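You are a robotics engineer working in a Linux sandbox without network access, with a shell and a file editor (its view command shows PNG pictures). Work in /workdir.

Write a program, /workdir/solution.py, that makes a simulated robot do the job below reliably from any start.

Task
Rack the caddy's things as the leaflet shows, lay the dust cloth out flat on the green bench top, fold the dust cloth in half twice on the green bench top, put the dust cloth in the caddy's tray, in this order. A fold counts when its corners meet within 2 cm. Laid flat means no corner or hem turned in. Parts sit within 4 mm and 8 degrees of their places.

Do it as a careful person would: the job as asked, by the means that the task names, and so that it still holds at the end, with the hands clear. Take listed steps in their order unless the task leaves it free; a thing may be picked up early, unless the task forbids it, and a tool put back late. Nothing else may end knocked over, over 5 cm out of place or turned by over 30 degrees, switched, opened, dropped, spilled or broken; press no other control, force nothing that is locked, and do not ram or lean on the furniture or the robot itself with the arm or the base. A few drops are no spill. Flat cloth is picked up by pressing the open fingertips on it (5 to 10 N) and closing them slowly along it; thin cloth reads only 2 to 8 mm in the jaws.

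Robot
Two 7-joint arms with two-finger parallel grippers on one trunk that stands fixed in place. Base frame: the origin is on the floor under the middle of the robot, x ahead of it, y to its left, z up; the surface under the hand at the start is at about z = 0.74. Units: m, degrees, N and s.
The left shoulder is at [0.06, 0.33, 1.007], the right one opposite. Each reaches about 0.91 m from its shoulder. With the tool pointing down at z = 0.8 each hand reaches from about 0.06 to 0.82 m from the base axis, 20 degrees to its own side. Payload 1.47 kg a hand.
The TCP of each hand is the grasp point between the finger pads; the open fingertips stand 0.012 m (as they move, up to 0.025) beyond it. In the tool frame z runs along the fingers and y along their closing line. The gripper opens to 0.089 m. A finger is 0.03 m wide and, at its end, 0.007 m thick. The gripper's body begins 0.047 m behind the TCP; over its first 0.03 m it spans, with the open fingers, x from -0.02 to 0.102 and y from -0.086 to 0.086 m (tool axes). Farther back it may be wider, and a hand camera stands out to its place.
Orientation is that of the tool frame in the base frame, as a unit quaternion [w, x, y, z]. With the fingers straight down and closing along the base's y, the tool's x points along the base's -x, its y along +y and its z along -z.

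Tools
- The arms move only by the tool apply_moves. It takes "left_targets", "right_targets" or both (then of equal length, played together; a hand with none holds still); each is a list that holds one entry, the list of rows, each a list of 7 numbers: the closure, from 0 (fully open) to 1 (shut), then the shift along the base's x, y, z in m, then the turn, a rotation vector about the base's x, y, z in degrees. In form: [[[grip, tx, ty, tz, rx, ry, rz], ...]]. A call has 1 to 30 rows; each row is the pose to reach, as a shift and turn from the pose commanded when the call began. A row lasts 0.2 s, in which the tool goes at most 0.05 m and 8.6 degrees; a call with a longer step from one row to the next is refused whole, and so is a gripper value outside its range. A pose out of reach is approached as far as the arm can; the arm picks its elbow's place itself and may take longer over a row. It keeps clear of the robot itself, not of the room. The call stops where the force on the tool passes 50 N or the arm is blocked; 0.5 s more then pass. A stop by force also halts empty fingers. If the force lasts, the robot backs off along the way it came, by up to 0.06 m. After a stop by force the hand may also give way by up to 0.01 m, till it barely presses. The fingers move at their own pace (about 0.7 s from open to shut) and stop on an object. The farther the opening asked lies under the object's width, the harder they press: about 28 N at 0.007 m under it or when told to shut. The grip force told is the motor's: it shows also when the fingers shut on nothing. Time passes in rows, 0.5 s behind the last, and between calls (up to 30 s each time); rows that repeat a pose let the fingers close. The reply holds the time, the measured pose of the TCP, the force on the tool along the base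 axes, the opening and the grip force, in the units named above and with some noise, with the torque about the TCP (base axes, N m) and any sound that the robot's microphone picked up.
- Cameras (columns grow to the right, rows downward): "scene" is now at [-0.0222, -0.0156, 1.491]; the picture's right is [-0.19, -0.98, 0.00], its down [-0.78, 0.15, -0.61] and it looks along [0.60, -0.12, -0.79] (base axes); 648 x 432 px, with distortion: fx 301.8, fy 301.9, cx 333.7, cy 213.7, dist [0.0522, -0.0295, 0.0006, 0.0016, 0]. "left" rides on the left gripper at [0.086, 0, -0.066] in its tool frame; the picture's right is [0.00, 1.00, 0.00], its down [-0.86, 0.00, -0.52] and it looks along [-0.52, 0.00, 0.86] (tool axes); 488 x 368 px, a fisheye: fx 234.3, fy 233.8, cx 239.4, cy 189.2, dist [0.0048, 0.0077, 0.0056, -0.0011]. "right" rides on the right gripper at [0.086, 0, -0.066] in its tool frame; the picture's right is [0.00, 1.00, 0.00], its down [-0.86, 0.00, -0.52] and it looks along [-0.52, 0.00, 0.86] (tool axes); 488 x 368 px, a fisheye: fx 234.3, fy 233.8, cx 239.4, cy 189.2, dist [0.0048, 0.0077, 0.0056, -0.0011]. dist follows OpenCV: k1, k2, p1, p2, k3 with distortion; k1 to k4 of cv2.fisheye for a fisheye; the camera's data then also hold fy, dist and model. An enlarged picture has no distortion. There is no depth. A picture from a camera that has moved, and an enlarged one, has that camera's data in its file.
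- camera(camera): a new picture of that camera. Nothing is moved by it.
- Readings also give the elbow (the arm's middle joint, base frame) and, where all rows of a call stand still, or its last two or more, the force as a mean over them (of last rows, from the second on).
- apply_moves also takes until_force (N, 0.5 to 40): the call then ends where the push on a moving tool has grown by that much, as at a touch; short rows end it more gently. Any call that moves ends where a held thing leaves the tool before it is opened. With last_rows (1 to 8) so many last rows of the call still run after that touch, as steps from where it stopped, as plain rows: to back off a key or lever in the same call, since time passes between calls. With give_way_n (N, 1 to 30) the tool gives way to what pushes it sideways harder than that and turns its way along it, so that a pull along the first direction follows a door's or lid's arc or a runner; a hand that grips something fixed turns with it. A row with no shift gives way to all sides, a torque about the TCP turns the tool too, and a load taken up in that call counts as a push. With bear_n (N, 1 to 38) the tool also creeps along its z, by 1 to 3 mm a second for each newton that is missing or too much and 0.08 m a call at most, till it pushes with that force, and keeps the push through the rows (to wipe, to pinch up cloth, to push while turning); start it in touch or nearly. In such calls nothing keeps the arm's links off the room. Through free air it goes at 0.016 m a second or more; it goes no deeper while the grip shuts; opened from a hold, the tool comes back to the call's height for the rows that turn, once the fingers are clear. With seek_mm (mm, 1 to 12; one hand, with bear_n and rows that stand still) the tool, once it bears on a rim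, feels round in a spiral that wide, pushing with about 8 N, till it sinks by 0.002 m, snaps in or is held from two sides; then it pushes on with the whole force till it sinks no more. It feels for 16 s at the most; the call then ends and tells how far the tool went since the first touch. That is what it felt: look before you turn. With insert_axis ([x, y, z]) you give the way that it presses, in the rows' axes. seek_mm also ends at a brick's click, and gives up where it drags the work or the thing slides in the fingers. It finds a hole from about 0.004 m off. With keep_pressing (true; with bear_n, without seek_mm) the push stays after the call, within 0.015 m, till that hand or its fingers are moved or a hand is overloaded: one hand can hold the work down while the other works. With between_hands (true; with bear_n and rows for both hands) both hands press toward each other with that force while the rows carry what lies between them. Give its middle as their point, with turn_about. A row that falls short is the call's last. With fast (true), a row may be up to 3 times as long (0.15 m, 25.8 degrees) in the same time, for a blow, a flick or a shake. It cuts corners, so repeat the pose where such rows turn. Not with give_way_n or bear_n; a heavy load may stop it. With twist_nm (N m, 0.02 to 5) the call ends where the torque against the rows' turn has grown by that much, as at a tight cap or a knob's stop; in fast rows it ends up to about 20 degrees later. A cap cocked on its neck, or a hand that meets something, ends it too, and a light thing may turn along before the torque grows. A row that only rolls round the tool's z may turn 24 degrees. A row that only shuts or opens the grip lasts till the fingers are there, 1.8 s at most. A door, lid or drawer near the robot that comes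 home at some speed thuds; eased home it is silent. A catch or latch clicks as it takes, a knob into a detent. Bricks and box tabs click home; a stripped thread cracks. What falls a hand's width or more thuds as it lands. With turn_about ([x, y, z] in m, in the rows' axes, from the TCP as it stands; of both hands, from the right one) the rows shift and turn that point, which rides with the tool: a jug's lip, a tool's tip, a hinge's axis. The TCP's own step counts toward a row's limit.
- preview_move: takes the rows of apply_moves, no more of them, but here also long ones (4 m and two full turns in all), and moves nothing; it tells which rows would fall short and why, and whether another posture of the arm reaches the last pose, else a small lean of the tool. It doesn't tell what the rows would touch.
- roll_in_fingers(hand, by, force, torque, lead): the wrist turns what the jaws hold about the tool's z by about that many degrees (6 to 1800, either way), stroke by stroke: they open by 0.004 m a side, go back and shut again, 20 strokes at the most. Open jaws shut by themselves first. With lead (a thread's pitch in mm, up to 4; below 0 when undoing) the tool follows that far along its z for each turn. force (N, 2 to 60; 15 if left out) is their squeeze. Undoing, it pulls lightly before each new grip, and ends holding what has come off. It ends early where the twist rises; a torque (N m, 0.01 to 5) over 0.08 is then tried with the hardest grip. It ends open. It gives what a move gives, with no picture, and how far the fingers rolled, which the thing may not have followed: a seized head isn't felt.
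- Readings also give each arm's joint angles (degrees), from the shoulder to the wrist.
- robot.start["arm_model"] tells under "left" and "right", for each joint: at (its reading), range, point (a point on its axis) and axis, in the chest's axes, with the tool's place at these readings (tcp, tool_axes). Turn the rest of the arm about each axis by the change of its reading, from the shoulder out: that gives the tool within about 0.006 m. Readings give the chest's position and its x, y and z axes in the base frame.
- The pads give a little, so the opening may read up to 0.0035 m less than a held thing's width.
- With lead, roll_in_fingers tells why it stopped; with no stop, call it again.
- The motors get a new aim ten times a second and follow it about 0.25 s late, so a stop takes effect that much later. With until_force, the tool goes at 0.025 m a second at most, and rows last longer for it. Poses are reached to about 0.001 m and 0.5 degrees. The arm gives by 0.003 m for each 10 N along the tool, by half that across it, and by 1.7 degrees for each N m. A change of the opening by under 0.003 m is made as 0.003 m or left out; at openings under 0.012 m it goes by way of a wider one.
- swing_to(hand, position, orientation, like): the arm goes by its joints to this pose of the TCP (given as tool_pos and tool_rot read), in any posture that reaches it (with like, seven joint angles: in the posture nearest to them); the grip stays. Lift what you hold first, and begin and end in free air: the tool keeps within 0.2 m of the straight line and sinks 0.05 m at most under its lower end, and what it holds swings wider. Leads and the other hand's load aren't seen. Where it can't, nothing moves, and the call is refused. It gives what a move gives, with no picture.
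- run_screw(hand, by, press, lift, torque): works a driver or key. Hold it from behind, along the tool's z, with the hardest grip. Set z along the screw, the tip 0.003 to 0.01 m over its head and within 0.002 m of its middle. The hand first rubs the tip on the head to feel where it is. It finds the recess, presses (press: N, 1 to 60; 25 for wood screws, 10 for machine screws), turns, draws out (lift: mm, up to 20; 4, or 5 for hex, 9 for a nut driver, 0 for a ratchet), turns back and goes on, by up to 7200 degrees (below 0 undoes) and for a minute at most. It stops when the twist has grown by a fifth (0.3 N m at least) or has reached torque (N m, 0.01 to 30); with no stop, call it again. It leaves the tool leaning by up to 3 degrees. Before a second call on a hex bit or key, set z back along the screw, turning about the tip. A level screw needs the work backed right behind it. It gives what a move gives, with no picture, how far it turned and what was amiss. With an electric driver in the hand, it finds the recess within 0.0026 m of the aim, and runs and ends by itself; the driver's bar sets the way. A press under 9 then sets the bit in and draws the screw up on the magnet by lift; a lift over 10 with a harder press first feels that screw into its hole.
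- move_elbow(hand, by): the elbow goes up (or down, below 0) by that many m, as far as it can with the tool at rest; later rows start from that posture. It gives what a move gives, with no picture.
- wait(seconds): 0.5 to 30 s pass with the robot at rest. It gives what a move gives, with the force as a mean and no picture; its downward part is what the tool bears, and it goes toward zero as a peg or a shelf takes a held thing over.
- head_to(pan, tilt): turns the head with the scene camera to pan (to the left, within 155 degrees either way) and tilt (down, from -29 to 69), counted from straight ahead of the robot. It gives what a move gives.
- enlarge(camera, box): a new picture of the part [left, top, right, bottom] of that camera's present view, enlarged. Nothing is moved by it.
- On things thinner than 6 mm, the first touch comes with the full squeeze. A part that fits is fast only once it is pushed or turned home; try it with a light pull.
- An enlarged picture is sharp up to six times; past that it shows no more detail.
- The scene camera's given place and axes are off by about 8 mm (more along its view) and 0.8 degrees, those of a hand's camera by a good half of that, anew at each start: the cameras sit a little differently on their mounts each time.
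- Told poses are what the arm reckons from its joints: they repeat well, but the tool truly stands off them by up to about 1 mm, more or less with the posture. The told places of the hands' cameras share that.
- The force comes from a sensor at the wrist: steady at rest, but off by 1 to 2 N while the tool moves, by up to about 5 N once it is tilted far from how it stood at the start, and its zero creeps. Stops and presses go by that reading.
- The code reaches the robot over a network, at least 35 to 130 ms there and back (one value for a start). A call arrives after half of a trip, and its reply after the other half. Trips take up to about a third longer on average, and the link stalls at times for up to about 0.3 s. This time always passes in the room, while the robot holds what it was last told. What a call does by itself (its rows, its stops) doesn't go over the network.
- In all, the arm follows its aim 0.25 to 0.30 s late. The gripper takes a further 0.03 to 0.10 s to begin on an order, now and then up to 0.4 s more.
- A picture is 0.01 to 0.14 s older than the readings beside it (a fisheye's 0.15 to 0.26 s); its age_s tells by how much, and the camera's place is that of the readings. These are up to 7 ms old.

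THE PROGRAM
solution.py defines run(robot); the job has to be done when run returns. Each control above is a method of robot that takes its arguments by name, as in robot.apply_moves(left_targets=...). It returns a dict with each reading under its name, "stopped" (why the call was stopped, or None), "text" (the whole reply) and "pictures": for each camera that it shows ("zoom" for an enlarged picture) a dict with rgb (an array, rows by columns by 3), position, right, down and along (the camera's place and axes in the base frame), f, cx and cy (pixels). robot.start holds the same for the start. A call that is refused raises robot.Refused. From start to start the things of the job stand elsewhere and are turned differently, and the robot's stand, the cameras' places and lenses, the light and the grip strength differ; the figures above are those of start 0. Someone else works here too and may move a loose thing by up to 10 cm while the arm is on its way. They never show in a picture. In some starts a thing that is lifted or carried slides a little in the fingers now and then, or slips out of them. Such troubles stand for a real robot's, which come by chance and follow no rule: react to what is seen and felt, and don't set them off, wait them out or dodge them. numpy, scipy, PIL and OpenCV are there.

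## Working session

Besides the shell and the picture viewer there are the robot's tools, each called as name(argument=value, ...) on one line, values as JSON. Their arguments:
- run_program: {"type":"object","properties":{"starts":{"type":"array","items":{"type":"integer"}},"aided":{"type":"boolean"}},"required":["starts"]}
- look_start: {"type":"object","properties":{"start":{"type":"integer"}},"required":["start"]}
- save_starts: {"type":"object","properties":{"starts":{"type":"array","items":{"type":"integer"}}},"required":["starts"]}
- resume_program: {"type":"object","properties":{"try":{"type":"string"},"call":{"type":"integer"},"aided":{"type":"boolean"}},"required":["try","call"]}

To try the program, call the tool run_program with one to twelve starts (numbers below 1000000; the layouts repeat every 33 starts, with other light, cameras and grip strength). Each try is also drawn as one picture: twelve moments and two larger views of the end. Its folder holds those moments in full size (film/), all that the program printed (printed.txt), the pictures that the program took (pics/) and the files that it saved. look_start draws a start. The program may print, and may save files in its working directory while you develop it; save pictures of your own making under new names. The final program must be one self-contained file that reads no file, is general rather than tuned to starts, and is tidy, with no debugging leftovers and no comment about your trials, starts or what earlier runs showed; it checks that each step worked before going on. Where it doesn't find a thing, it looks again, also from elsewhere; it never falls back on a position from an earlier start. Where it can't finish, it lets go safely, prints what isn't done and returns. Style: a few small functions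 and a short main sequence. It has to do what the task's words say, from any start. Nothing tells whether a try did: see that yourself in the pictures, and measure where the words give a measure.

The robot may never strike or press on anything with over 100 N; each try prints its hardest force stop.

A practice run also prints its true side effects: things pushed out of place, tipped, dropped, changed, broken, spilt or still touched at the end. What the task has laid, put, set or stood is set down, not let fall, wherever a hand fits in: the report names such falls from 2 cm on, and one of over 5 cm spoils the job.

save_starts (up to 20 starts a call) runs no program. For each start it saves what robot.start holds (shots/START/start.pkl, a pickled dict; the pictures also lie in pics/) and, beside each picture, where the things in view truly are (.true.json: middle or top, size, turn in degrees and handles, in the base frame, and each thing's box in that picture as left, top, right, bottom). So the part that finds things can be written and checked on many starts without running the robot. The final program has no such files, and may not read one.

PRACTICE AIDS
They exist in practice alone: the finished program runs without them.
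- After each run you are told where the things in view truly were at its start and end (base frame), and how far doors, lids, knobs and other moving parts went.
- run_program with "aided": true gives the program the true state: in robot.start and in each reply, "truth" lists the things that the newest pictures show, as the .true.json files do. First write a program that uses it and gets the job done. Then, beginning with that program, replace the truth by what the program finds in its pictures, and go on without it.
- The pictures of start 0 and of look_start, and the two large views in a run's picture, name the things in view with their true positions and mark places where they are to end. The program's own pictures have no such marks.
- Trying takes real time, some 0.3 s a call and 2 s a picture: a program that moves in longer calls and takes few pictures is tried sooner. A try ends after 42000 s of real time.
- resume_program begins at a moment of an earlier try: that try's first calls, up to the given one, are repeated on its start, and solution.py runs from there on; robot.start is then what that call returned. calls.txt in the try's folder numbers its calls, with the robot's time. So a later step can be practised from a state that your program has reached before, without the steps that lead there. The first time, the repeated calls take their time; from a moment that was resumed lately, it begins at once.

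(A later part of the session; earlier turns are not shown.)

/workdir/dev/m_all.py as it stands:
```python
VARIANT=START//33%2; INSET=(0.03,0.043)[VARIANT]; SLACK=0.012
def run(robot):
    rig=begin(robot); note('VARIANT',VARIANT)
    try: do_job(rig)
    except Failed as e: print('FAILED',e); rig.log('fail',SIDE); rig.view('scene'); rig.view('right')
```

```bash
cd /workdir; wc -l dev/src/* dev/m_all.py dev/debug.py; cat dev/src/f_cloth.py
```

```text
  208 dev/src/a_base.py
  138 dev/src/b_vision.py
  169 dev/src/c_caddy.py
  176 dev/src/d_rack.py
   64 dev/src/e_sight.py
  309 dev/src/f_cloth.py
   47 dev/src/g_job.py
    5 dev/m_all.py
   59 dev/debug.py
 1175 total


# -------------------------------------------------------- handling the cloth

HEM_GRIP = 0.026  # how much of a hem the fingers take when it juts over the bench's edge
FLAP = 0.021  # from a pinch's middle to the hem beside it
ELBOW_OUT = {"left": [35, 50, 30, 100, -85, 55, -147],  # postures in which a hand can lean far over at the edge
             "right": [-10, 40, 60, 140, -118, 66, 52]}
VIEW_BOX = [60, 40, 420, 280]


class Zone(NamedTuple):
    """The free part of the bench: its near edge and its middle."""
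    edge: float
    y: float


def finger_end(width):
    """How far the fingers stand beyond the TCP at this opening."""
    return np.interp(width, [0, 0.035, 0.05, 0.07, OPEN], [TIP, TIP, 0.0228, 0.0184, 0.012])


def with_width(pose, width, still):
    """The pose at another opening, with the finger on the side still staying where it is."""
    _, closing, fingers = pose.rotation.as_matrix().T
    shift = (closing * np.sign(closing[:2] @ still) * (pose.width - width) / 2
             + fingers * (finger_end(pose.width) - finger_end(width)))
    return pose.moved(shift[:2], shift[2]).but(width=width)


def poses(rig, hands=SIDE):
    return {hand: rig.pose(hand) for hand in hands}


def check_cloth_held(rig, hands):
    if any(rig.gap(hand) < 0.0006 for hand in hands):
        raise Failed("the cloth is not in the fingers")


def withdraw(rig):
    """Takes both hands up and apart."""
    rig.move({hand: in_reach(hand, pose.moved(0.03 * SIDE[hand] * LEFT).but(z=max(pose.z, 0.87))) for hand, pose in poses(rig).items()})
    rig.swing("left", Pose(0.4, 0.45, 1.0, 0))
    rig.swing("right", Pose(0.45, -0.2, 1.02, 0))
    rig.move({hand: pose.but(width=OPEN) for hand, pose in poses(rig).items()})


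def look_down(rig, xy, yaw=0.0):
    pose = Pose(*xy - 0.045 * unit(yaw), 1.045, yaw, *12 * unit(yaw))
    too_far = distance(pose.xy, SHOULDER["right"][:2]) - 0.82
    rig.move({"right": in_reach("right", pose.moved(-max(too_far, 0) * unit(yaw)), unit(yaw))}, rest=1)
    return rig.view("right", VIEW_BOX)


def see_cloth(rig, zone):
    withdraw(rig)
    middle = np.array([zone.edge + CLOTH / 2, zone.y])
    outline = Outline(look_down(rig, middle), middle, BENCH_Z + 0.002)
    rig.seen(outline, zone)
    return outline


def see_packet(rig, zone):
    middle = np.array([zone.edge + 0.05, zone.y + CLOTH / 4])
    outline = Outline(look_down(rig, middle), middle, BENCH_Z + 0.005)
    rig.seen(outline, zone)
    return outline


def pressing(hand, xy, z, yaw, width, lean=0):
    """A pose with both fingertips on the plane z, turned from yaw no more than reaching it takes."""
    for turn in range(0, 40, 4):
        way = unit(wrap(yaw + SIDE[hand] * turn, bearing(hand, xy), 180))
        pose = in_reach(hand, Pose(*xy, z, yaw + SIDE[hand] * turn, *lean * way, width), way, headroom=0.06)
        tilt = np.hypot(pose.lean_x, pose.lean_y)
        if tilt < 47 and reaches(hand, pose.moved(up=0.06)):
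            return pose.moved(up=0.015 * np.sin(np.radians(tilt)))
    raise Failed("the cloth is out of reach")


def touch_down(rig, holds, gap):
    rig.move({hand: [in_reach(hand, hold.but(z=0.88)), hold.moved(up=0.04), hold.moved(up=gap)] for hand, hold in holds.items()})
    for hand, hold in holds.items():
        if not rig.move({hand: hold.moved(up=-0.012)}, step=0.005, until_force=3):
            raise Failed("the fingers felt nothing under them")


def pinch(rig, holds, gap=0.012):
    """Pinches the cloth up with these hands, wider and harder with one that missed it."""
    for force in (8, 10, 12):
        touch_down(rig, holds, gap)
        rig.move(poses(rig, holds), rest=3, bear_n=force)
        rig.move({hand: [pose.but(width=pose.width / 2), pose.but(width=0)] for hand, pose in poses(rig, holds).items()},
                 rest=4, bear_n=force)
        rig.move({hand: pose.moved(up=0.03) for hand, pose in poses(rig, holds).items()}, step=0.015)
        rig.log('pinched', holds)
        holds = {hand: hold.but(width=hold.width + 0.008) for hand, hold in holds.items() if rig.gap(hand) < 0.0006}
        if not holds:
            return
    raise Failed("the cloth could not be pinched up")


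def push_back_leaflet(rig, zone):
    """Nudges the leaflet's stand back where it leaves the cloth no room."""
    for _ in range(3):
        foot = nearest_obstacle(look_down(rig, np.array([zone.edge + CLOTH / 2, zone.y])), zone); note('foot', foot - [X0[0], 0])
        if foot[0] > zone.edge + CLOTH + 0.017:
            return
        start = in_reach("right", Pose(*foot - 0.035 * AWAY, BENCH_Z + 0.008, 90, 30, 0, 0), AWAY, 0.06)
        end = in_reach("right", start.but(x=zone.edge + CLOTH + 0.01), AWAY)
        rig.move({"right": [start.moved(-0.04 * AWAY, 0.1), start]})
        rig.move({"right": end}, until_force=15); rig.log('nudged')
        rig.move({"right": start.moved(-0.04 * AWAY, 0.1)})


def corner_holds(outline, z):
    """Pinches at the two corners of the outline's near hem."""
    return {hand: pressing(hand, outline.corner(NEAR, side) + turned((0.029, -side * inset), outline.yaw), z, outline.yaw + 92, 0.045, lean)
            for (hand, side), inset, lean in zip(SIDE.items(), (0.01, 0.02), (0, 30))}


def hang_and_lay(rig, zone):
    """Hangs the cloth taut from its held corners and lays it toward the robot.

    The hands open beyond the bench's edge, where the pinched hem can spring out.
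    """
    start = poses(rig)
    span = start["left"].xy - start["right"].xy
    middle, half, askew = start["right"].xy + span / 2, distance(span, 0) / 2 - 0.004, wrap(heading(span) - 90)

    def pair(xy, z, half, askew=0.0):
        return {hand: in_reach(hand, Pose(*xy + SIDE[hand] * half * unit(90 + askew), z, 90 * round(pose.yaw / 90) + askew, width=0))
                for hand, pose in start.items()}

    def follow(pairs, **options):
        rig.move({hand: [pair[hand] for pair in pairs] for hand in SIDE}, **options)

    free = np.array([0.52, zone.y])
    rig.move({hand: in_reach(hand, pose.but(z=0.93)) for hand, pose in start.items()}, step=0.035)
    follow([pair(0.7 * middle + 0.3 * free, 1.09, half, 0.6 * askew), pair(free, 1.1, half)], step=0.04)
    check_cloth_held(rig, SIDE)
    follow([pair(free, 1.1, CLOTH / 2)], step=0.005, until_force=2)
    half = distance(rig.pose("left").xy, rig.pose("right").xy) / 2 - 0.003
    rig.log(f'taut {half:.3f}', SIDE)
    way = [pair((zone.edge + x, zone.y) * np.ones(2), z, half) for x, z in ((0.3, 1.06), (0.25, 1.005), (0.02, 0.775), (-0.03, 0.75))]
    follow(way[:1], step=0.035, rest=1)
    follow(way[1:], step=0.025)
    check_cloth_held(rig, SIDE)
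    rig.move({hand: pose.but(width=0.05) for hand, pose in poses(rig).items()}, rest=1)
    rig.move({hand: pose.moved(-0.01 * AWAY, 0.06) for hand, pose in poses(rig).items()}, step=0.02)


def draw_in(rig, outline, places):
    """Draws the spread cloth along with a fingertip on each far corner, till these are at their places."""
    shifts = {hand: places[hand] - outline.corner(FAR, side) for hand, side in SIDE.items()}
    ends = {hand: Pose(*places[hand] - (0.024, side * 0.028), BENCH_Z + 0.004, -90 * side, 10, 0, 0) for hand, side in SIDE.items()}
    touch_down(rig, {hand: in_reach(hand, end, AWAY, 0.06).moved(-shifts[hand]) for hand, end in ends.items()}, 0.012)
    rig.move(poses(rig), rest=2, bear_n=5)
    rig.move({hand: pose.moved(shifts[hand]) for hand, pose in poses(rig).items()}, step=0.008, bear_n=5)
    rig.log('drawn', SIDE)


def spread_cloth(rig, zone, holds):
    """Lays the cloth out flat; gives its outline."""
    places = {hand: np.array([zone.edge + CLOTH + 0.006, zone.y + side * (CLOTH / 2 - 0.002)]) for hand, side in SIDE.items()}
    pinch(rig, holds, gap=0.03)
    for _ in range(2):
        hang_and_lay(rig, zone)
        outline = see_cloth(rig, zone)
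        for _ in range(2):
            draw_in(rig, outline, places)
            outline = see_cloth(rig, zone)
            if all(distance(outline.corner(FAR, side), places[hand]) < 0.012 for hand, side in SIDE.items()):
                break
        if outline.dent() < 0.016:
            return outline
        pinch(rig, corner_holds(outline, BENCH_Z + 0.002))
    raise Failed("the cloth would not lie flat")


def fold_once(rig, zone, outline):
    """Lifts the cloth by its middle line and lays it away from the robot, the right corners jutting over the edge.

    The right hand keeps hold of the crease. Gives the frame of the middle of the hems.
    """
    width = 0.05
    middles = {hand: (outline.corner(NEAR, side) + outline.corner(FAR, side)) / 2 - 0.005 * AWAY for hand, side in SIDE.items()}
    way = heading(middles["left"] - middles["right"])
    pinch(rig, {hand: pressing(hand, middles[hand] - side * FLAP * unit(way), BENCH_Z + 0.002, way + 90 * (side + 1), width)
                for hand, side in SIDE.items()})
    start, hang = poses(rig), (CLOTH - width) / 2
    half = distance(start["left"].xy, start["right"].xy) / 2
    askew = -7

    def pair(x, z, yaw):
        return {hand: in_reach(hand, Pose(*placed((0, side * half), (zone.edge + x - 0.007, zone.y, yaw)), BENCH_Z + z, yaw - 90 * side, width=0))
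                for hand, side in SIDE.items()}

    rig.move({hand: in_reach(hand, pose.but(z=BENCH_Z + hang + 0.025)) for hand, pose in start.items()}, step=0.02)
    rig.move(pair(-0.025, hang + 0.02, 0), step=0.025, rest=1)
    way = [pair(*key) for key in ((-0.022, hang - 0.03, 0), (0.03, hang - 0.045, 0), (hang - 0.045, 0.04, askew), (hang, 0.012, askew))]
    rig.move({hand: [step[hand] for step in way] for hand in SIDE}, step=0.02)
    check_cloth_held(rig, SIDE)
    free_crease(rig, "left")
    return np.r_[placed((-hang - 0.003, 0), (zone.edge + hang - 0.007, zone.y, askew)), askew]


def free_crease(rig, hand):
    """Lets a pinched crease go and strokes it down."""
    rig.move({hand: rig.pose(hand).but(width=0.024)}, rest=1)
    pose = rig.pose(hand)
    rig.move({hand: [in_reach(hand, pose.moved(x * AWAY, z)) for x, z in ((0, 0.008), (0.03, 0.012), (0.03, 0.06))]}, step=0.012)


def grip_hem(rig, hand, zone, y):
    """Comes up under the hems that jut over the edge and shuts on their faces."""
    cramped = np.interp(zone.edge, (0.26, 0.33), (1, 0))  # by the robot's own table
    hold = Pose(zone.edge - 0.004, y, BENCH_Z + 0.002 + 0.006 * cramped, 90, 50 - 22 * cramped, 0, 0)
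    wide = with_width(hold, 0.085, -AWAY)
    rig.swing(hand, wide.moved((-0.02, 0.03 * SIDE[hand]), 0.1), ELBOW_OUT[hand])
    note('joints', rig.readings[hand + '_joint angles'])
    rig.move({hand: [wide.moved(x * AWAY, z) for x, z in ((-0.03, 0.07), (-0.03, -0.02), (-0.018, -0.042), (-0.002, -0.042))]}, step=0.02)
    arc = ((-0.002, -0.032), (-0.008, -0.022), (-0.011, -0.011), (-0.008, -0.002), (0, 0))
    rig.move({hand: [wide.moved(x * AWAY, z) for x, z in arc]}, step=0.005)
    rig.move({hand: [with_width(hold, width, -AWAY) for width in np.linspace(0.075, 0, 7)]}, rest=2)
    rig.log('hem', [hand]); rig.view(hand); _corners(rig, 'hem')
    check_cloth_held(rig, [hand])


def free_hem(rig, hand, back):
    """Opens the upper finger and draws the lower one out from under the hems."""
    opened = with_width(rig.pose(hand), 0.03, back)
    rig.move({hand: opened}, rest=1)
    rig.move({hand: [opened.moved(0.015 * back), opened.moved(0.03 * back, 0.02), opened.moved(0.035 * back, 0.06)]}, step=0.01)


def fold_again(rig, zone, strip):
    """Turns the right half of the strip over onto its left half, by its hems and its crease."""
    way = strip[2]
    rig.move({"left": in_reach("left", rig.pose("left").moved(0.08 * LEFT, 0.08))}); note('strip', strip - [X0[0], 0, 0]); rig.peek((zone.edge + 0.1, zone.y), 0.2)
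    grip_hem(rig, "left", zone, placed((0, FLAP - CLOTH / 2), strip)[1])
    near, far = rig.pose("left"), rig.pose("right").but(lean_x=0, lean_y=0)

    def mirrored(xy, spring):
        return placed(turned(xy - strip[:2], -way) * (1, -1) + spring, strip)

    near_goal = Pose(*mirrored(near.xy, (0.005, -0.004)), BENCH_Z + 0.016, 270 + 2 * way, *min(near.lean_x, 38) * unit(2 * way), 0)
    far_goal = Pose(*mirrored(far.xy, (0, -0.008)), BENCH_Z + 0.016, far.yaw - 180, width=0)

    def between(start, goal, share, z, turn):
        pose = Pose(*np.add(start, share * np.subtract(goal, start)))
        return pose.but(z=BENCH_Z + z, yaw=start.yaw + turn * (goal.yaw - start.yaw))

    arch = ((0.02, 0.025, 0.08), (0.1, 0.06, 0.3), (0.25, 0.1, 0.45), (0.5, 0.115, 0.5), (0.75, 0.1, 0.58), (0.9, 0.06, 0.75), (0.97, 0.03, 0.95), (1, 0.016, 1))
    for part in (arch[:4], arch[4:]):
        rig.move({"left": [between(near, near_goal, *key) for key in part],
                  "right": [in_reach("right", between(far, far_goal, *key).moved(-SLACK * np.sin(np.pi * key[2]) * unit(way))) for key in part]}, step=0.02, roll=True)
        rig.log('arch', SIDE)
        rig.peek((zone.edge + 0.08, zone.y + 0.05), 0.15)
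    check_cloth_held(rig, SIDE)
    free_crease(rig, "right")
    free_hem(rig, "left", -unit(way))


def push_to_edge(rig, zone, packet):
    """Pushes the folded cloth by its creases till its corners jut over the edge; gives the y of a hold on them."""
    end = zone.edge - HEM_GRIP + CLOTH / 2 + 0.004
    for _ in range(4):
        start = in_reach("right", Pose(packet.rim[:, 0].max() + 0.03, packet.centre[1] + 0.02, BENCH_Z + 0.002, 0, width=0), AWAY, 0.06)
        start = start.moved(up=0.015 * np.sin(np.radians(start.lean_x)) + finger_end(OPEN) - TIP).but(width=OPEN)
        rig.move({"right": [start.moved(up=0.06), start]})
        rig.move({"right": [start.but(x=end), start.but(x=end + 0.01), start.but(x=end + 0.01).moved(up=0.04)]}, step=0.008)
        packet = see_packet(rig, zone)
        y = packet.corner(NEAR, 1)[1] - INSET
        jut = zone.edge - packet.near_side(y); note('jut', jut)
        if jut > HEM_GRIP - 0.001:
            break
        end -= HEM_GRIP + 0.005 - jut
    if jut < 0.016:
        raise Failed("the folded cloth would not slide to the edge")
    return y


def lift_packet(rig, zone, y):
    """Takes the folded cloth by its four corners."""
    grip_hem(rig, "right", zone, y)
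    hold = rig.pose("right")
    rig.move({"right": [in_reach("right", hold.moved((x, y), z).but(lean_x=min(lean, hold.lean_x))) for x, y, z, lean in
                        ((0.01, 0, 0.04, 50), (0.06, -0.03, 0.13, 35), (0.1, -0.06, 0.23, 20), (0.06, -0.06, 0.35, 15))]}, step=0.02)
    rig.peek((zone.edge + 0.1, hold.y - 0.08), 0.15, 0.98)
    check_cloth_held(rig, ["right"])


def lay_packet(rig, caddy):
    """Lays the hanging packet in the middle of the caddy's tray, with the rack not behind the hand."""
    yaw = min(wrap(caddy[2] + np.array([0, 90, 180]), bearing("right", caddy[:2])), key=lambda yaw: abs(yaw - bearing("right", caddy[:2]) + 25))

    def pose(x, y, z, lean):
        return in_reach("right", Pose(*placed((x, y + CLOTH / 4 - INSET), np.r_[caddy[:2], yaw]), TRAY_Z + z, yaw + 90, *lean * unit(yaw), 0))

    rig.move({"right": [pose(0.05, -0.06, 0.345, 15), pose(0.075, -0.065, 0.22, 15)]}, step=0.025, rest=1); note('lay yaw', yaw, 'bearing', bearing("right", caddy[:2]), 'rack', wrap(caddy[2] + 90 - yaw))
    rig.peek(caddy[:2], 0.16, 0.8)
    way = ((0.075, -0.065, 0.175, 15), (0.045, -0.052, 0.15, 17), (-0.005, -0.03, 0.1, 20), (-0.035, -0.012, 0.045, 25), (-0.052, 0, 0.012, 28))
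    rig.move({"right": [pose(*key) for key in way]}, step=0.015)
    rig.log('laid'); note('joints', rig.readings['right_joint angles']); rig.peek(caddy[:2], 0.16)
    check_cloth_held(rig, ["right"])
    opened = with_width(rig.pose("right"), 0.03, unit(yaw))
    rig.move({"right": opened}, rest=1)
    rig.move({"right": [opened.moved(-0.008 * unit(yaw), 0.015), *(in_reach("right", opened.moved(-0.02 * unit(yaw), z)) for z in (0.06, 0.16))]}, step=0.01)
```

```bash
cd /workdir; cat dev/src/g_job.py dev/m_all.py dev/debug.py dev/build.sh
```

```text
# ------------------------------------------------------------------ the job

def clear_zone(rig, survey):
    """Makes room for the spread cloth between its heap and the caddy."""
    scene = rig.view("scene")
    heap = Outline(scene, (0.62, 0.25), 0.76)
    caddy_end = placed(CADDY_CORNERS, survey.frame)[:, 1].max()
    y = min(heap.rim[:, 1].min() - 0.215, np.clip(caddy_end + 0.2, -0.05, 0))
    survey = slide_caddy(rig, survey, survey.frame[:2] - max(caddy_end + 0.2 - y, 0) * LEFT)
    zone = Zone(bench_edge(look_down(rig, np.array([bench_edge(scene, 0) + 0.15, y])), y), y); note('zone', *zone, 'true', X0[0])
    push_back_leaflet(rig, zone)
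    return zone, heap, survey


def heap_holds(rig, heap):
    heap = Outline(look_down(rig, heap.centre, bearing("right", heap.centre)), heap.centre, 0.75)
    holds = corner_holds(heap, 0.7465)
    for hand in ("right", "left"):
        rig.swing(hand, in_reach(hand, holds[hand].but(z=0.9)))
    return holds


def do_job(rig):
    rig.park("left")
    rig.call("head_to", pan=0, tilt=50); X0[0] = rig.true('green bench top')[0]['top'][0] - 0.32 if rig.true('green bench top') else 0
    survey = survey_caddy(rig, calibrate(rig, find_caddy(rig)))
    home = survey.frame[:2]
    survey = slide_caddy(rig, survey, racking_spot(survey, bench_edge(rig.view("scene"), 0)))
    try:
        survey = rack_things(rig, survey); note('RACKED', rig.readings['t'])
    except Failed as e:
        note('RACKING FAILED', e); survey = survey_caddy(rig, survey.frame)
    zone, heap, survey = clear_zone(rig, survey)
    outline = spread_cloth(rig, zone, heap_holds(rig, heap)); note('FLAT')
    fold_again(rig, zone, fold_once(rig, zone, outline))
    withdraw(rig)
    survey = survey_caddy(rig, survey.frame, survey.racked)
    packet = see_packet(rig, zone); note('FOLD2')
    y = push_to_edge(rig, zone, packet); note('PUSHED')
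    lift_packet(rig, zone, y)
    lay_packet(rig, survey.frame)
    look_down(rig, survey.frame[:2], bearing("right", survey.frame[:2])); _tray(rig, 'INTRAY')
    survey = slide_caddy(rig, survey, home)
    look_down(rig, survey.frame[:2], bearing("right", survey.frame[:2])); _tray(rig, 'HOME')
    rig.park("right")
VARIANT=START//33%2; INSET=(0.03,0.043)[VARIANT]; SLACK=0.012
def run(robot):
    rig=begin(robot); note('VARIANT',VARIANT)
    try: do_job(rig)
    except Failed as e: print('FAILED',e); rig.log('fail',SIDE); rig.view('scene'); rig.view('right')

import os,sys
np.set_printoptions(suppress=True,precision=4,linewidth=200)
START=int('0'+''.join(c for c in os.getcwd().split('start')[-1].split('_')[0] if c.isdigit()))
def note(*a): print(*[round(float(x),4) if isinstance(x,(float,np.floating)) else x for x in a])
def _log(s,tag='',hands=('right',)):
    r=s.readings; print(f"{tag} t={r['t']}",*[f"{h[0]}:{np.round(s.pose(h)[:3],4).tolist()} {np.round(s.pose(h)[3:6]).tolist()} F{r[h+'_contact_force']} T{r[h+'_torque']} w{r[h+'_gripper_width']} g{r[h+'_grip_force']}" for h in hands],r.get('sound',''))
def _true(s,n): return [t for t in s.readings.get('truth',[]) if t['name']==n]
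def _check(s,thing,spot):
    c=[t for t in s.readings.get('truth',[]) if all(w in t['name'] for w in thing.name.split())]
    if c: t=min(c,key=lambda t:distance(t['centre'][:2],spot[:2])); print('  truth',thing.name,'off',((spot[:2]-t['centre'][:2])*1000).round(1),'top',t['foot_top_z'][1],'tip',round(s.pose('right').z,4),'tilt',t['tilt'],'yaw',t['yaw'])
Rig.log=_log; Rig.true=_true; Rig.check=_check
_call=Rig.call
def call(s,tool,**k):
    r=_call(s,tool,**k)
    if r.get('stopped') and 'as much as' not in r['stopped']: print('STOPPED',r['stopped'][:120])
    return r
Rig.call=call
def begin(robot):
    if '/runs/' in os.getcwd(): sys.stdout=open('log.txt','w',buffering=1)
    return Rig(robot)
SCORES=[]
def _items(s): return [t for t in s.readings.get('truth',[]) if any(w in t['name'] for w in('pot','tape','sleeve','sponge')) and 'goal' not in t['name']]
def _audit(s,sv):
    print('survey t',s.readings['t'],'racked',len(sv.racked),'loose',len(sv.loose),' '.join(f"{n[:2]}{'?' if h>0.1 else ''}:{a}/{b}" for n,h,a,b in SCORES if a>0.3)); SCORES.clear()
    T=s.true("caddy's tray")
    if T:
        f=np.r_[T[0]['top'][:2],T[0]['yaw']]; print('  cerr',((sv.frame-f)[:2]*1000).round(1),round(wrap(sv.frame[2]-f[2]),1),'items',' '.join(f"{t['name'][:2]}{tuple(int(round(x)) for x in turned(t['centre'][:2]-f[:2],-f[2])*1000)}".replace(' ','')+(f"T{t['tilt']}" if t['tilt']>3 else '') for t in sorted(_items(s),key=lambda t:t['name'])))
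        for th,sp in sv.loose.items():
            c=[t for t in _items(s) if all(w in t['name'] for w in th.name.split())]
            e=min([distance(t['centre'][:2],sp[:2]) for t in c],default=9)
            if e>0.006: print('  WRONG',th.name,round(e,4))
Rig.audit=_audit
def _corners(s,tag):
    T=s.true('dust cloth')
    if T:
        C=np.array(T[0]['own_corners']); x0=X0[0]
        print(' ',tag,'true',((C-[x0,0,.74])*1000).round().astype(int).tolist(),'top',T[0]['top_z'],'open',T[0]['lies_open'],'spread',round(1000*max(distance(a[:2],b[:2]) for a in C for b in C)))
def _seen(s,o,zone):
    print('seen t',s.readings['t'],'c',((o.centre-[X0[0],0])*1000).round(),'size',(o.size*1000).round(),'yaw',round(o.yaw,1),'area',round(o.area/CLOTH**2,3),'dent',round(o.dent()*1000)); _corners(s,'')
def _peek(s,xy,r,z=0.76):
    if not hasattr(s,'head'): s.head=s.view('scene')
    X=np.r_[xy,z]; u,v=s.head.pixels(X); k=302*r/distance(X,s.head.position)
    s.call('enlarge',camera='scene',box=[int(max(0,u-1.5*k)),int(max(0,v-k)),int(min(648,u+1.5*k)),int(min(432,v+k))]); _corners(s,'peek')
X0=[0]; Rig.seen=_seen; Rig.peek=_peek
_move=Rig.move
def move(s,paths,*a,**k):
    r=_move(s,paths,*a,**k)
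    if not k.get('until_force') and not k.get('bear_n'):
        for h,p in paths.items():
            p=Pose(*np.atleast_2d(p)[-1]); q=s.pose(h); e=distance(p[:3],q[:3]); t=np.degrees((p.rotation*q.rotation.inv()).magnitude())
            if e>0.004 or t>2: print('SHORT',h,sys._getframe(1).f_code.co_name,np.round(p,3),round(e,3),round(t),s.readings[h+'_joint angles'])
    return r
Rig.move=move
def _tray(s,tag):
    T=s.true('dust cloth'); K=s.true("caddy's tray")
    if T and K:
        C=np.array(T[0]['own_corners']); L=np.c_[turned(C[:,:2]-K[0]['top'][:2],-K[0]['yaw']),C[:,2]-.746]
        print(tag,'t',s.readings['t'],'true',(L*1000).round().astype(int).tolist(),'top',T[0]['top_z'],'open',T[0]['lies_open'],'spread',round(1000*max(distance(a,b) for a in C for b in C)))
#!/bin/bash
# usage: build.sh MAIN.py  (dev build)
cd /workdir; cat dev/src/[a-y]_*.py dev/debug.py "$@" > solution.py; python3 -c "import ast;ast.parse(open('solution.py').read())"
```

```bash
cd /workdir; cat dev/src/a_base.py dev/src/e_sight.py dev/src/c_caddy.py
```

```text
"""Racks the paint caddy's things, then spreads, folds and stows the dust cloth.

Lengths are in metres and angles in degrees, in the base frame unless said otherwise.
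"""
import re
from dataclasses import dataclass
from typing import NamedTuple

import cv2
import numpy as np
from scipy.ndimage import map_coordinates
from scipy.spatial.transform import Rotation

BENCH_Z = 0.74
OPEN = 0.089
TIP = 0.0245  # from the TCP to the ends of the shut fingers
CAMERA_OFFSET = 0.086  # from the fingers to the hand's camera
SIDE = {"left": 1, "right": -1}
SHOULDER = {"left": np.array([0.06, 0.33, 1.007]), "right": np.array([0.06, -0.33, 1.007])}


class Failed(Exception):
    """A step did not work."""


# ------------------------------------------------------------------ geometry

def unit(angle):
    return np.array([np.cos(np.radians(angle)), np.sin(np.radians(angle))])


def heading(vector):
    return np.degrees(np.arctan2(vector[1], vector[0]))


def wrap(angle, about=0.0, period=360.0):
    return (angle - about + period / 2) % period - period / 2 + about


def distance(a, b):
    return np.linalg.norm(np.subtract(a, b), axis=-1)


def turned(points, angle):
    return np.asarray(points) @ np.array([unit(angle), unit(angle + 90)])


def placed(points, frame):
    """Points given in a frame (x, y, yaw), in the base frame."""
    return turned(points, frame[2]) + frame[:2]


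class Pose(NamedTuple):
    """A hand: its fingertips, the side its camera is on, the way its fingers lean, its opening."""
    x: float
    y: float
    z: float
    yaw: float
    lean_x: float = 0.0
    lean_y: float = 0.0
    width: float = OPEN

    @property
    def xy(self):
        return np.array(self[:2])

    @property
    def rotation(self):
        lean = Rotation.from_rotvec([self.lean_y, -self.lean_x, 0], degrees=True)
        return lean * Rotation.from_euler("xz", [180, self.yaw], degrees=True)

    @property
    def tcp(self):
        return self[:3] - self.rotation.apply([0, 0, TIP])

    def but(self, **changes):
        return self._replace(**changes)

    def moved(self, xy=(0, 0), up=0.0):
        return self.but(x=self.x + xy[0], y=self.y + xy[1], z=self.z + up)

    def leaning(self, lean):
        return self.but(lean_x=self.lean_x + lean[0], lean_y=self.lean_y + lean[1])


def bearing(hand, xy):
    return heading(xy - SHOULDER[hand][:2])


def reaches(hand, pose):
    """Whether the arm can stretch or fold to this pose without winding up its wrist."""
    axis = pose.rotation.apply([0, 0, 1])
    wrist = pose.tcp - 0.247 * axis - SHOULDER[hand]
    stretch = np.hypot(wrist @ axis, np.linalg.norm(np.cross(wrist, axis)) - 0.076)
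    return 0.18 < stretch < 0.635 and abs(wrap(pose.yaw - bearing(hand, pose.xy))) < 168


def in_reach(hand, pose, way=None, headroom=0.0):
    """The pose, leaning outward or inward (or along way) no more than reaching it takes."""
    way = unit(bearing(hand, pose.xy)) if way is None else way
    leans = (pose.leaning(angle * way) for angle in sorted(range(-30, 60, 2), key=abs))
    return next((p for p in leans if reaches(hand, p.moved(up=headroom))), pose.leaning(45 * way))


# -------------------------------------------------------------------- robot

class Rig:
    """The robot, moved by absolute poses, with what is known about its cameras."""

    def __init__(self, robot):
        self.robot = robot
        self.readings = dict(robot.start)
        self.widths = dict.fromkeys(SIDE, OPEN)
        self.mounts = {camera: np.zeros(6) for camera in ("scene", *SIDE)}
        self.gains = {}

    def call(self, tool, **arguments):
        try:
            reply = getattr(self.robot, tool)(**arguments)
        except self.robot.Refused as refusal:
            raise Failed(f"{tool} was refused: {refusal}") from None
        self.readings.update(reply)
        return reply

    def pose(self, hand):
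        rotation = Rotation.from_quat(np.roll(self.readings[hand + "_tool_rot"], -1))
        fingers = rotation.apply([0, 0, 1])
        tip = self.readings[hand + "_tool_pos"] + TIP * fingers
        lean = unit(heading(fingers)) * np.degrees(np.arctan2(np.hypot(*fingers[:2]), -fingers[2]))
        upright = Rotation.from_rotvec([-lean[1], lean[0], 0], degrees=True) * rotation
        yaw = wrap(heading(upright.apply([1, 0, 0])), bearing(hand, tip[:2]))
        return Pose(*tip, yaw, *lean, self.widths[hand])

    def gap(self, hand):
        return self.readings[hand + "_gripper_width"]

    def holds(self, hand, width):
        """Whether the jaws press on something about this wide."""
        return self.readings[hand + "_grip_force"] > 1.5 and -0.009 < self.gap(hand) - width < 0.003

    def push(self, hand):
        return self.readings[hand + "_contact_force"][2]

    def move(self, paths, step=0.044, turn=8.0, rest=0, roll=False, resumes=12, **options):
        """Leads each hand through its pose or list of poses. Tells whether until_force ended it.

        A hand never turns its camera toward its own shoulder, unless roll asks for the shortest turns.
        """
        keys = np.stack([np.vstack([self.pose(hand), path]) for hand, path in paths.items()], axis=1)
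        for k, hand in enumerate(paths):
            yaws = [wrap(key[3], bearing(hand, key[:2])) for key in keys[:, k]]
            keys[:, k, 3] = np.unwrap(yaws, period=360) if roll else yaws
        rows = []
        for a, b in zip(keys, keys[1:]):
            count = max(1, distance(a[:, :3], b[:, :3]).max() / step, distance(a[:, 3:6], b[:, 3:6]).max() / turn)
            rows += list(np.linspace(a, b, int(np.ceil(count)) + 1)[1:])
        rows += [keys[-1]] * rest
        origin = keys[0]
        while rows:
            count = next((n for n, row in enumerate(rows) if n == 30 or abs(row - origin)[:, 3].max() > 160), len(rows))
            stop = self._play(list(paths), origin, rows[:count], options) or ""
            if "left the tool" in stop and resumes:  # callers check their grip once the move is over
                left = np.array(rows[int(re.search(r"row (\d+)", stop)[1]) - 1:])
                return self.move(dict(zip(paths, left.swapaxes(0, 1))), step, turn, 0, roll, resumes - 1, **options)
            if "as much as was asked" in stop:
                return True
            if stop:
                raise Failed(stop)
            origin, rows = rows[count - 1], rows[count:]
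        return False

    def _play(self, hands, origin, rows, options):
        targets = {}
        for k, hand in enumerate(hands):
            start, poses = Pose(*origin[k]), [Pose(*row[k]) for row in rows]
            targets[hand + "_targets"] = [np.array([
                [np.clip(1 - p.width / OPEN, 0, 1), *(p.tcp - start.tcp),
                 *(p.rotation * start.rotation.inv()).as_rotvec(degrees=True)] for p in poses]).tolist()]
            self.widths[hand] = poses[-1].width
        return self.call("apply_moves", **targets, **options)["stopped"]

    def grip(self, hand, width):
        self.move({hand: self.pose(hand).but(width=width)})

    def let_go(self, hand, width, height):
        self.grip(hand, width)
        pose = self.pose(hand)
        self.move({hand: [pose.moved(up=0.03), in_reach(hand, pose.but(z=max(height, pose.z + 0.04)))]})

    def swing(self, hand, pose, like=None):
        way = bearing(hand, pose.xy)
        like = like or [-SIDE[hand] * way, 10, 0, 100, 0, 70, SIDE[hand] * wrap(pose.yaw - way)]
        self.call("swing_to", hand=hand, position=pose.tcp.tolist(), like=[float(a) for a in like],
                  orientation=np.roll(pose.rotation.as_quat(), 1).tolist())

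    def park(self, hand):
        self.swing(hand, Pose(0.22, 0.68 * SIDE[hand], 1.06, 65 * SIDE[hand]))

    def view(self, camera, box=None):
        if box is None:
            picture = self.call("camera", camera=camera)["pictures"][camera]
        else:
            picture = self.call("enlarge", camera=camera, box=box)["pictures"]["zoom"]
        view = View(picture, self.mounts[camera])
        if camera not in self.gains:
            self.gains[camera] = BENCH_COLOUR / bench_colour(view)
        view.rgb *= self.gains[camera]
        return view


# --------------------------------------------------------- seeing the cloth

CLOTH = 0.34  # its side
CLOTH_COLOUR = (170, 102, 32)
AWAY, LEFT = np.eye(2)
NEAR, FAR = -1, 1


class Outline:
    """The cloth's outline on the plane z: its area, its corners and the rectangle of its sides."""

    def __init__(self, view, centre, z):
        points = grid(centre, 0.35, 0.001)
        mask = likeness(cv2.GaussianBlur(view.plan(points, z), (0, 0), 1.0), CLOTH_COLOUR, 0.42) > 0.5
        mask = cv2.morphologyEx(mask.astype(np.uint8), cv2.MORPH_OPEN, np.ones((5, 5)))
        contour = max(cv2.findContours(mask, cv2.RETR_EXTERNAL, cv2.CHAIN_APPROX_NONE)[0], key=cv2.contourArea, default=None)
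        self.area = 0 if contour is None else cv2.contourArea(contour) * 1e-6
        if self.area < 0.1 * CLOTH ** 2:
            raise Failed("the cloth was not found")
        self.rim = points[0, 0] + 0.001 * contour[:, 0]
        middle, _, angle = cv2.minAreaRect(contour)
        box = np.r_[points[0, 0] + 0.001 * np.array(middle), wrap(angle, 0, 90)]
        local = turned(self.rim - box[:2], -box[2])
        central = abs(local) < 0.7 * local.max(axis=0)
        sides = np.array([[np.median(local[central[:, 1 - k] & (sign * local[:, k] > 0), k]) for k in (0, 1)] for sign in (-1, 1)])
        self.centre, self.yaw, self.size = placed(sides.mean(axis=0), box), box[2], sides[1] - sides[0]

    def point(self, away, left):
        return placed((away, left), np.r_[self.centre, self.yaw])

    def corner(self, end, side):
        return self.rim[np.argmax(self.rim @ turned((end, 1.3 * side), self.yaw))]

    def near_side(self, y):
        return self.rim[(abs(self.rim[:, 1] - y) < 0.01) & (self.rim[:, 0] < self.centre[0]), 0].mean()

    def dent(self):
        """How far the worst corner or hem falls short of the spread cloth's."""
        local = abs(turned(self.rim - self.centre, -self.yaw))
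        corners = [distance(self.rim, self.point(end * CLOTH / 2, side * CLOTH / 2)).min() for end in (-1, 1) for side in (-1, 1)]
        return max(CLOTH / 2 - local.max(axis=1).min(), *corners, *(CLOTH - self.size))


def bench_edge(view, y):
    """Where the bench's green top begins."""
    points = grid((0.45, y), (0.27, 0.2), 0.001)
    rgb = view.plan(points, BENCH_Z)
    green = np.percentile(rgb @ [-1, 2, -1] / (rgb.sum(axis=2) + 1), 60, axis=0) > 0.09
    first = np.flatnonzero(np.convolve(green, np.ones(20), "valid") == 20)
    if not first.size:
        raise Failed("the bench was not found")
    return points[0, first[0], 0] + 0.006


def nearest_obstacle(view, zone):
    """The nearest point where the bare bench ends behind the zone."""
    points = grid((zone.edge + 0.35, zone.y), (0.1, CLOTH / 2 + 0.015), 0.002)
    covered = likeness(cv2.GaussianBlur(view.plan(points, BENCH_Z), (0, 0), 1.0), BENCH_COLOUR, 0.19) < 0.5
    covered = cv2.erode(covered.astype(np.uint8), np.ones((13, 3), np.uint8), anchor=(0, 6))
    covered[:, -1] = 1
    row = covered.argmax(axis=1).argmin()
    return points[row, covered[row].argmax()]


# ------------------------------------------------- the caddy and its things
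# The caddy's frame has its origin in the middle of the tray and y toward the rack.

TRAY_Z, RACK_Z, WALL_Z, PIN_Z = 0.746, 0.766, 0.776, 0.811
CADDY_MIDDLE = np.array([0, 0.057])
CADDY_CORNERS = np.array([(-0.118, -0.118), (0.118, -0.118), (0.118, 0.232), (-0.118, 0.232)])
CADDY_EDGES = np.vstack([
    side_edges([(-0.118, 0.115), *CADDY_CORNERS[:2], (0.118, 0.115)], WALL_Z, 20),
    side_edges([(0.118, 0.125), *CADDY_CORNERS[2:], (-0.118, 0.125)], RACK_Z, 16),
    box_edges((0, 0), (0.112, 0.112), WALL_Z, 20, hole=True),
    box_edges((0.03, 0.2033), (0.0285, 0.0135), RACK_Z, 6, hole=True),
    *(round_edges((x, 0.1468), 0.022, RACK_Z, 24, hole=True) for x in (-0.072, 0, 0.072))])
CADDY_WALLS = box_edges((0, 0), (0.115, 0.115), WALL_Z, 21)
CADDY_COLUMNS = np.array([(-0.036, 0.2033, 0.012, PIN_Z), (-0.09, 0.2033, 0.004, PIN_Z), (0.09, 0.2033, 0.004, PIN_Z),
                          *((x, y, 0.003, WALL_Z) for x, y in CADDY_WALLS[:, :2]),  # x, y, radius, top
                          *((x, 0.174, 0.062, RACK_Z) for x in (-0.06, 0, 0.06))])


@dataclass(eq=False)
class Thing:
    name: str
    colour: tuple      # of its top
    edges: np.ndarray  # of its top
    width: float
    height: float
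    squeeze: float     # how far under its width the jaws are asked to close
    place: tuple       # in the caddy's frame
    seat: float        # the height of its foot when racked
    entry: float       # the height at which its foot meets the rack
    round: bool = True

    @property
    def radius(self):
        return self.width / 2 if self.round else 0.029

    def shading(self, rgb):
        return likeness(rgb, self.colour, 0.22) * rgb.sum(axis=-1) * (80 / sum(self.colour))


TAPE = np.vstack([round_edges((0, 0), 0.0234, 0, 36), round_edges((0, 0), 0.0146, 0, 18, hole=True)])
SLEEVE = np.vstack([round_edges((0, 0), 0.0177, 0, 36), round_edges((0, 0), 0.008, 0, 18, hole=True)])
POT, SPONGE = round_edges((0, 0), 0.0204, 0, 36), box_edges((0, 0), (0.024, 0.009), 0, 12)
THINGS = [  # in the leaflet's order
    Thing("yellow tape", (175, 149, 49), TAPE, 0.048, 0.024, 0.005, (-0.036, 0.2033), RACK_Z, PIN_Z),
    Thing("purple tape", (105, 77, 103), TAPE, 0.048, 0.024, 0.005, (-0.036, 0.2033), RACK_Z + 0.024, PIN_Z),
    Thing("sponge", (176, 148, 47), SPONGE, 0.024, 0.075, 0.011, (0.03, 0.2033), TRAY_Z, RACK_Z, round=False),
    Thing("sleeve", (158, 151, 116), SLEEVE, 0.035, 0.1, 0.008, (0.09, 0.2033), RACK_Z, PIN_Z),
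    Thing("sleeve", (158, 151, 116), SLEEVE, 0.035, 0.1, 0.008, (-0.09, 0.2033), RACK_Z, PIN_Z),
    Thing("blue pot", (91, 101, 129), POT, 0.042, 0.056, 0.005, (-0.072, 0.1468), TRAY_Z, RACK_Z),
    Thing("green pot", (83, 119, 63), POT, 0.042, 0.056, 0.005, (0, 0.1468), TRAY_Z, RACK_Z),
    Thing("red pot", (155, 70, 56), POT, 0.042, 0.056, 0.005, (0.072, 0.1468), TRAY_Z, RACK_Z)]


def woodiness(rgb):
    return rgb @ np.array([1, -0.5, -0.3], np.float32)


def search_caddy(view, centre, half):
    """The caddy's rough frame within half of centre."""
    points = grid(centre, np.add(half, 0.25), 0.004)
    score, yaw = match_edges(woodiness(view.plan(points, 0.772)), points, CADDY_EDGES, np.arange(-180, 180, 3))
    best = np.unravel_index(score.argmax(), score.shape)
    return np.r_[points[best], yaw[best]]


def fit_caddy(view, guess):
    """The caddy's frame in this view, or None."""
    frame, _, share = fit_edges([view], woodiness, CADDY_EDGES, guess, (6, 3, 2))
    if share < 0.5:
        frame, _, share = fit_edges([view], woodiness, CADDY_EDGES, search_caddy(view, guess[:2], 0.12), (8, 6, 3, 2))
    note('caddy', frame, share)
    return frame if share > 0.4 else None


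def find_top(view, thing, z, centre, half, avoid=()):
    """The frame of the thing's top on the plane z within half of centre, or None."""
    points = grid(centre, half + 0.035, 0.0015)
    edges = thing.edges + [0, 0, z, 0, 0]
    score, yaw = match_edges(thing.shading(view.plan(points, z)), points, edges, range(0, 1 if thing.round else 180, 4))
    score[abs(points - centre).max(axis=2) > half] = 0
    for spot in avoid:
        score[distance(points, spot[:2]) < 0.033] = 0
    best = np.unravel_index(score.argmax(), score.shape)
    frame, _, share = fit_edges([view], thing.shading, edges, np.r_[points[best], yaw[best]], (4, 3, 2))
    SCORES.append((thing.name, round(half, 3), round(float(score[best]), 2), round(float(share), 2)))
    return frame if score[best] > 0.45 and share > 0.35 else None


class Survey:
    """The caddy's frame, its racked things and where the loose ones stand, from one view.

    What was racked before counts as racked unless it is seen elsewhere.
    """

    def __init__(self, view, frame, racked_before):
        self.frame, self.loose = frame, {}
        self.racked = [thing for thing in THINGS if self._seated(view, thing)]
        if THINGS[1] in self.racked:  # the purple tape hides the yellow one that bears it
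            self.racked = list(dict.fromkeys([THINGS[0], *self.racked]))
        for thing in sorted(THINGS, key=racked_before.__contains__):
            taken = [*(placed(t.place, frame) for t in (thing, *self.racked, *racked_before)), *self.loose.values()]
            spot = thing not in self.racked and find_top(view, thing, TRAY_Z + thing.height, frame[:2], 0.2, taken)
            if isinstance(spot, np.ndarray):
                self.loose[thing] = spot
        self.seen = len(self.racked) + len(self.loose)
        self.racked += [thing for thing in racked_before if thing not in (*self.racked, *self.loose)]

    def _seated(self, view, thing):
        place = placed(thing.place, self.frame)
        top = find_top(view, thing, thing.seat + thing.height, place, 0.006)
        return top is not None and distance(top[:2], place) < 0.005

    def obstacles(self, apart_from=(0, 0), by=0.015):
        """Upright columns (x, y, radius, top) that the hand has to miss."""
        columns = np.array([
            *np.c_[placed(CADDY_COLUMNS[:, :2], self.frame), CADDY_COLUMNS[:, 2:]],
            *((*placed(t.place, self.frame), t.radius, t.seat + t.height) for t in self.racked),
            *((*spot[:2], t.radius, TRAY_Z + t.height) for t, spot in self.loose.items())])
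        return columns[distance(columns[:, :2], apart_from) > by]


def overview(frame, yaw):
    return in_reach("right", Pose(*placed((0, 0.04), frame) - 0.016 * unit(yaw), 0.95, yaw))


def find_caddy(rig):
    """The caddy's rough frame, from the head."""
    rig.park("right")
    frame = search_caddy(rig.view("scene"), (0.62, -0.3), (0.25, 0.5))
    rig.swing("right", overview(frame, bearing("right", frame[:2])))
    return frame


def calibrate(rig, guess):
    """Finds how the right camera sits on its mount, from three sides; gives the caddy's frame."""
    views = []
    for turn in (0, -80, 80):
        rig.move({"right": overview(guess, bearing("right", guess[:2]) + turn)}, rest=1)
        views.append(rig.view("right"))
    guess = search_caddy(views[0], guess[:2], 0.12)
    frame, mount, share = fit_edges(views, woodiness, CADDY_EDGES, guess, (10, 6, 4, 3, 2), 0.004)
    note('mount', mount * 1000, share)
    if share < 0.5:
        raise Failed("the caddy was not found")
    rig.mounts["right"] = mount
    return frame


def survey_caddy(rig, guess, racked=()):
    """Looks at the caddy from one side after another, till all its things are accounted for."""
    surveys = []
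    for turn in (0, 180, 90, 270):
        yaw = wrap(guess[2], bearing("right", guess[:2]), 180) + turn
        yaw = bearing("right", guess[:2]) + np.clip(wrap(yaw - bearing("right", guess[:2])), -150, 150)
        rig.move({"right": overview(guess, yaw)}, rest=1)
        view = rig.view("right")
        frame = fit_caddy(view, guess)
        guess = find_caddy(rig) if frame is None else frame
        if frame is not None:
            surveys.append(Survey(view, frame, racked))
            rig.audit(surveys[-1])
            racked = surveys[-1].racked
            if surveys[-1].seen == len(THINGS):
                break
    if not surveys:
        raise Failed("the caddy was not found")
    return max(surveys, key=lambda survey: (len(survey.racked) + len(survey.loose), survey.seen))
```

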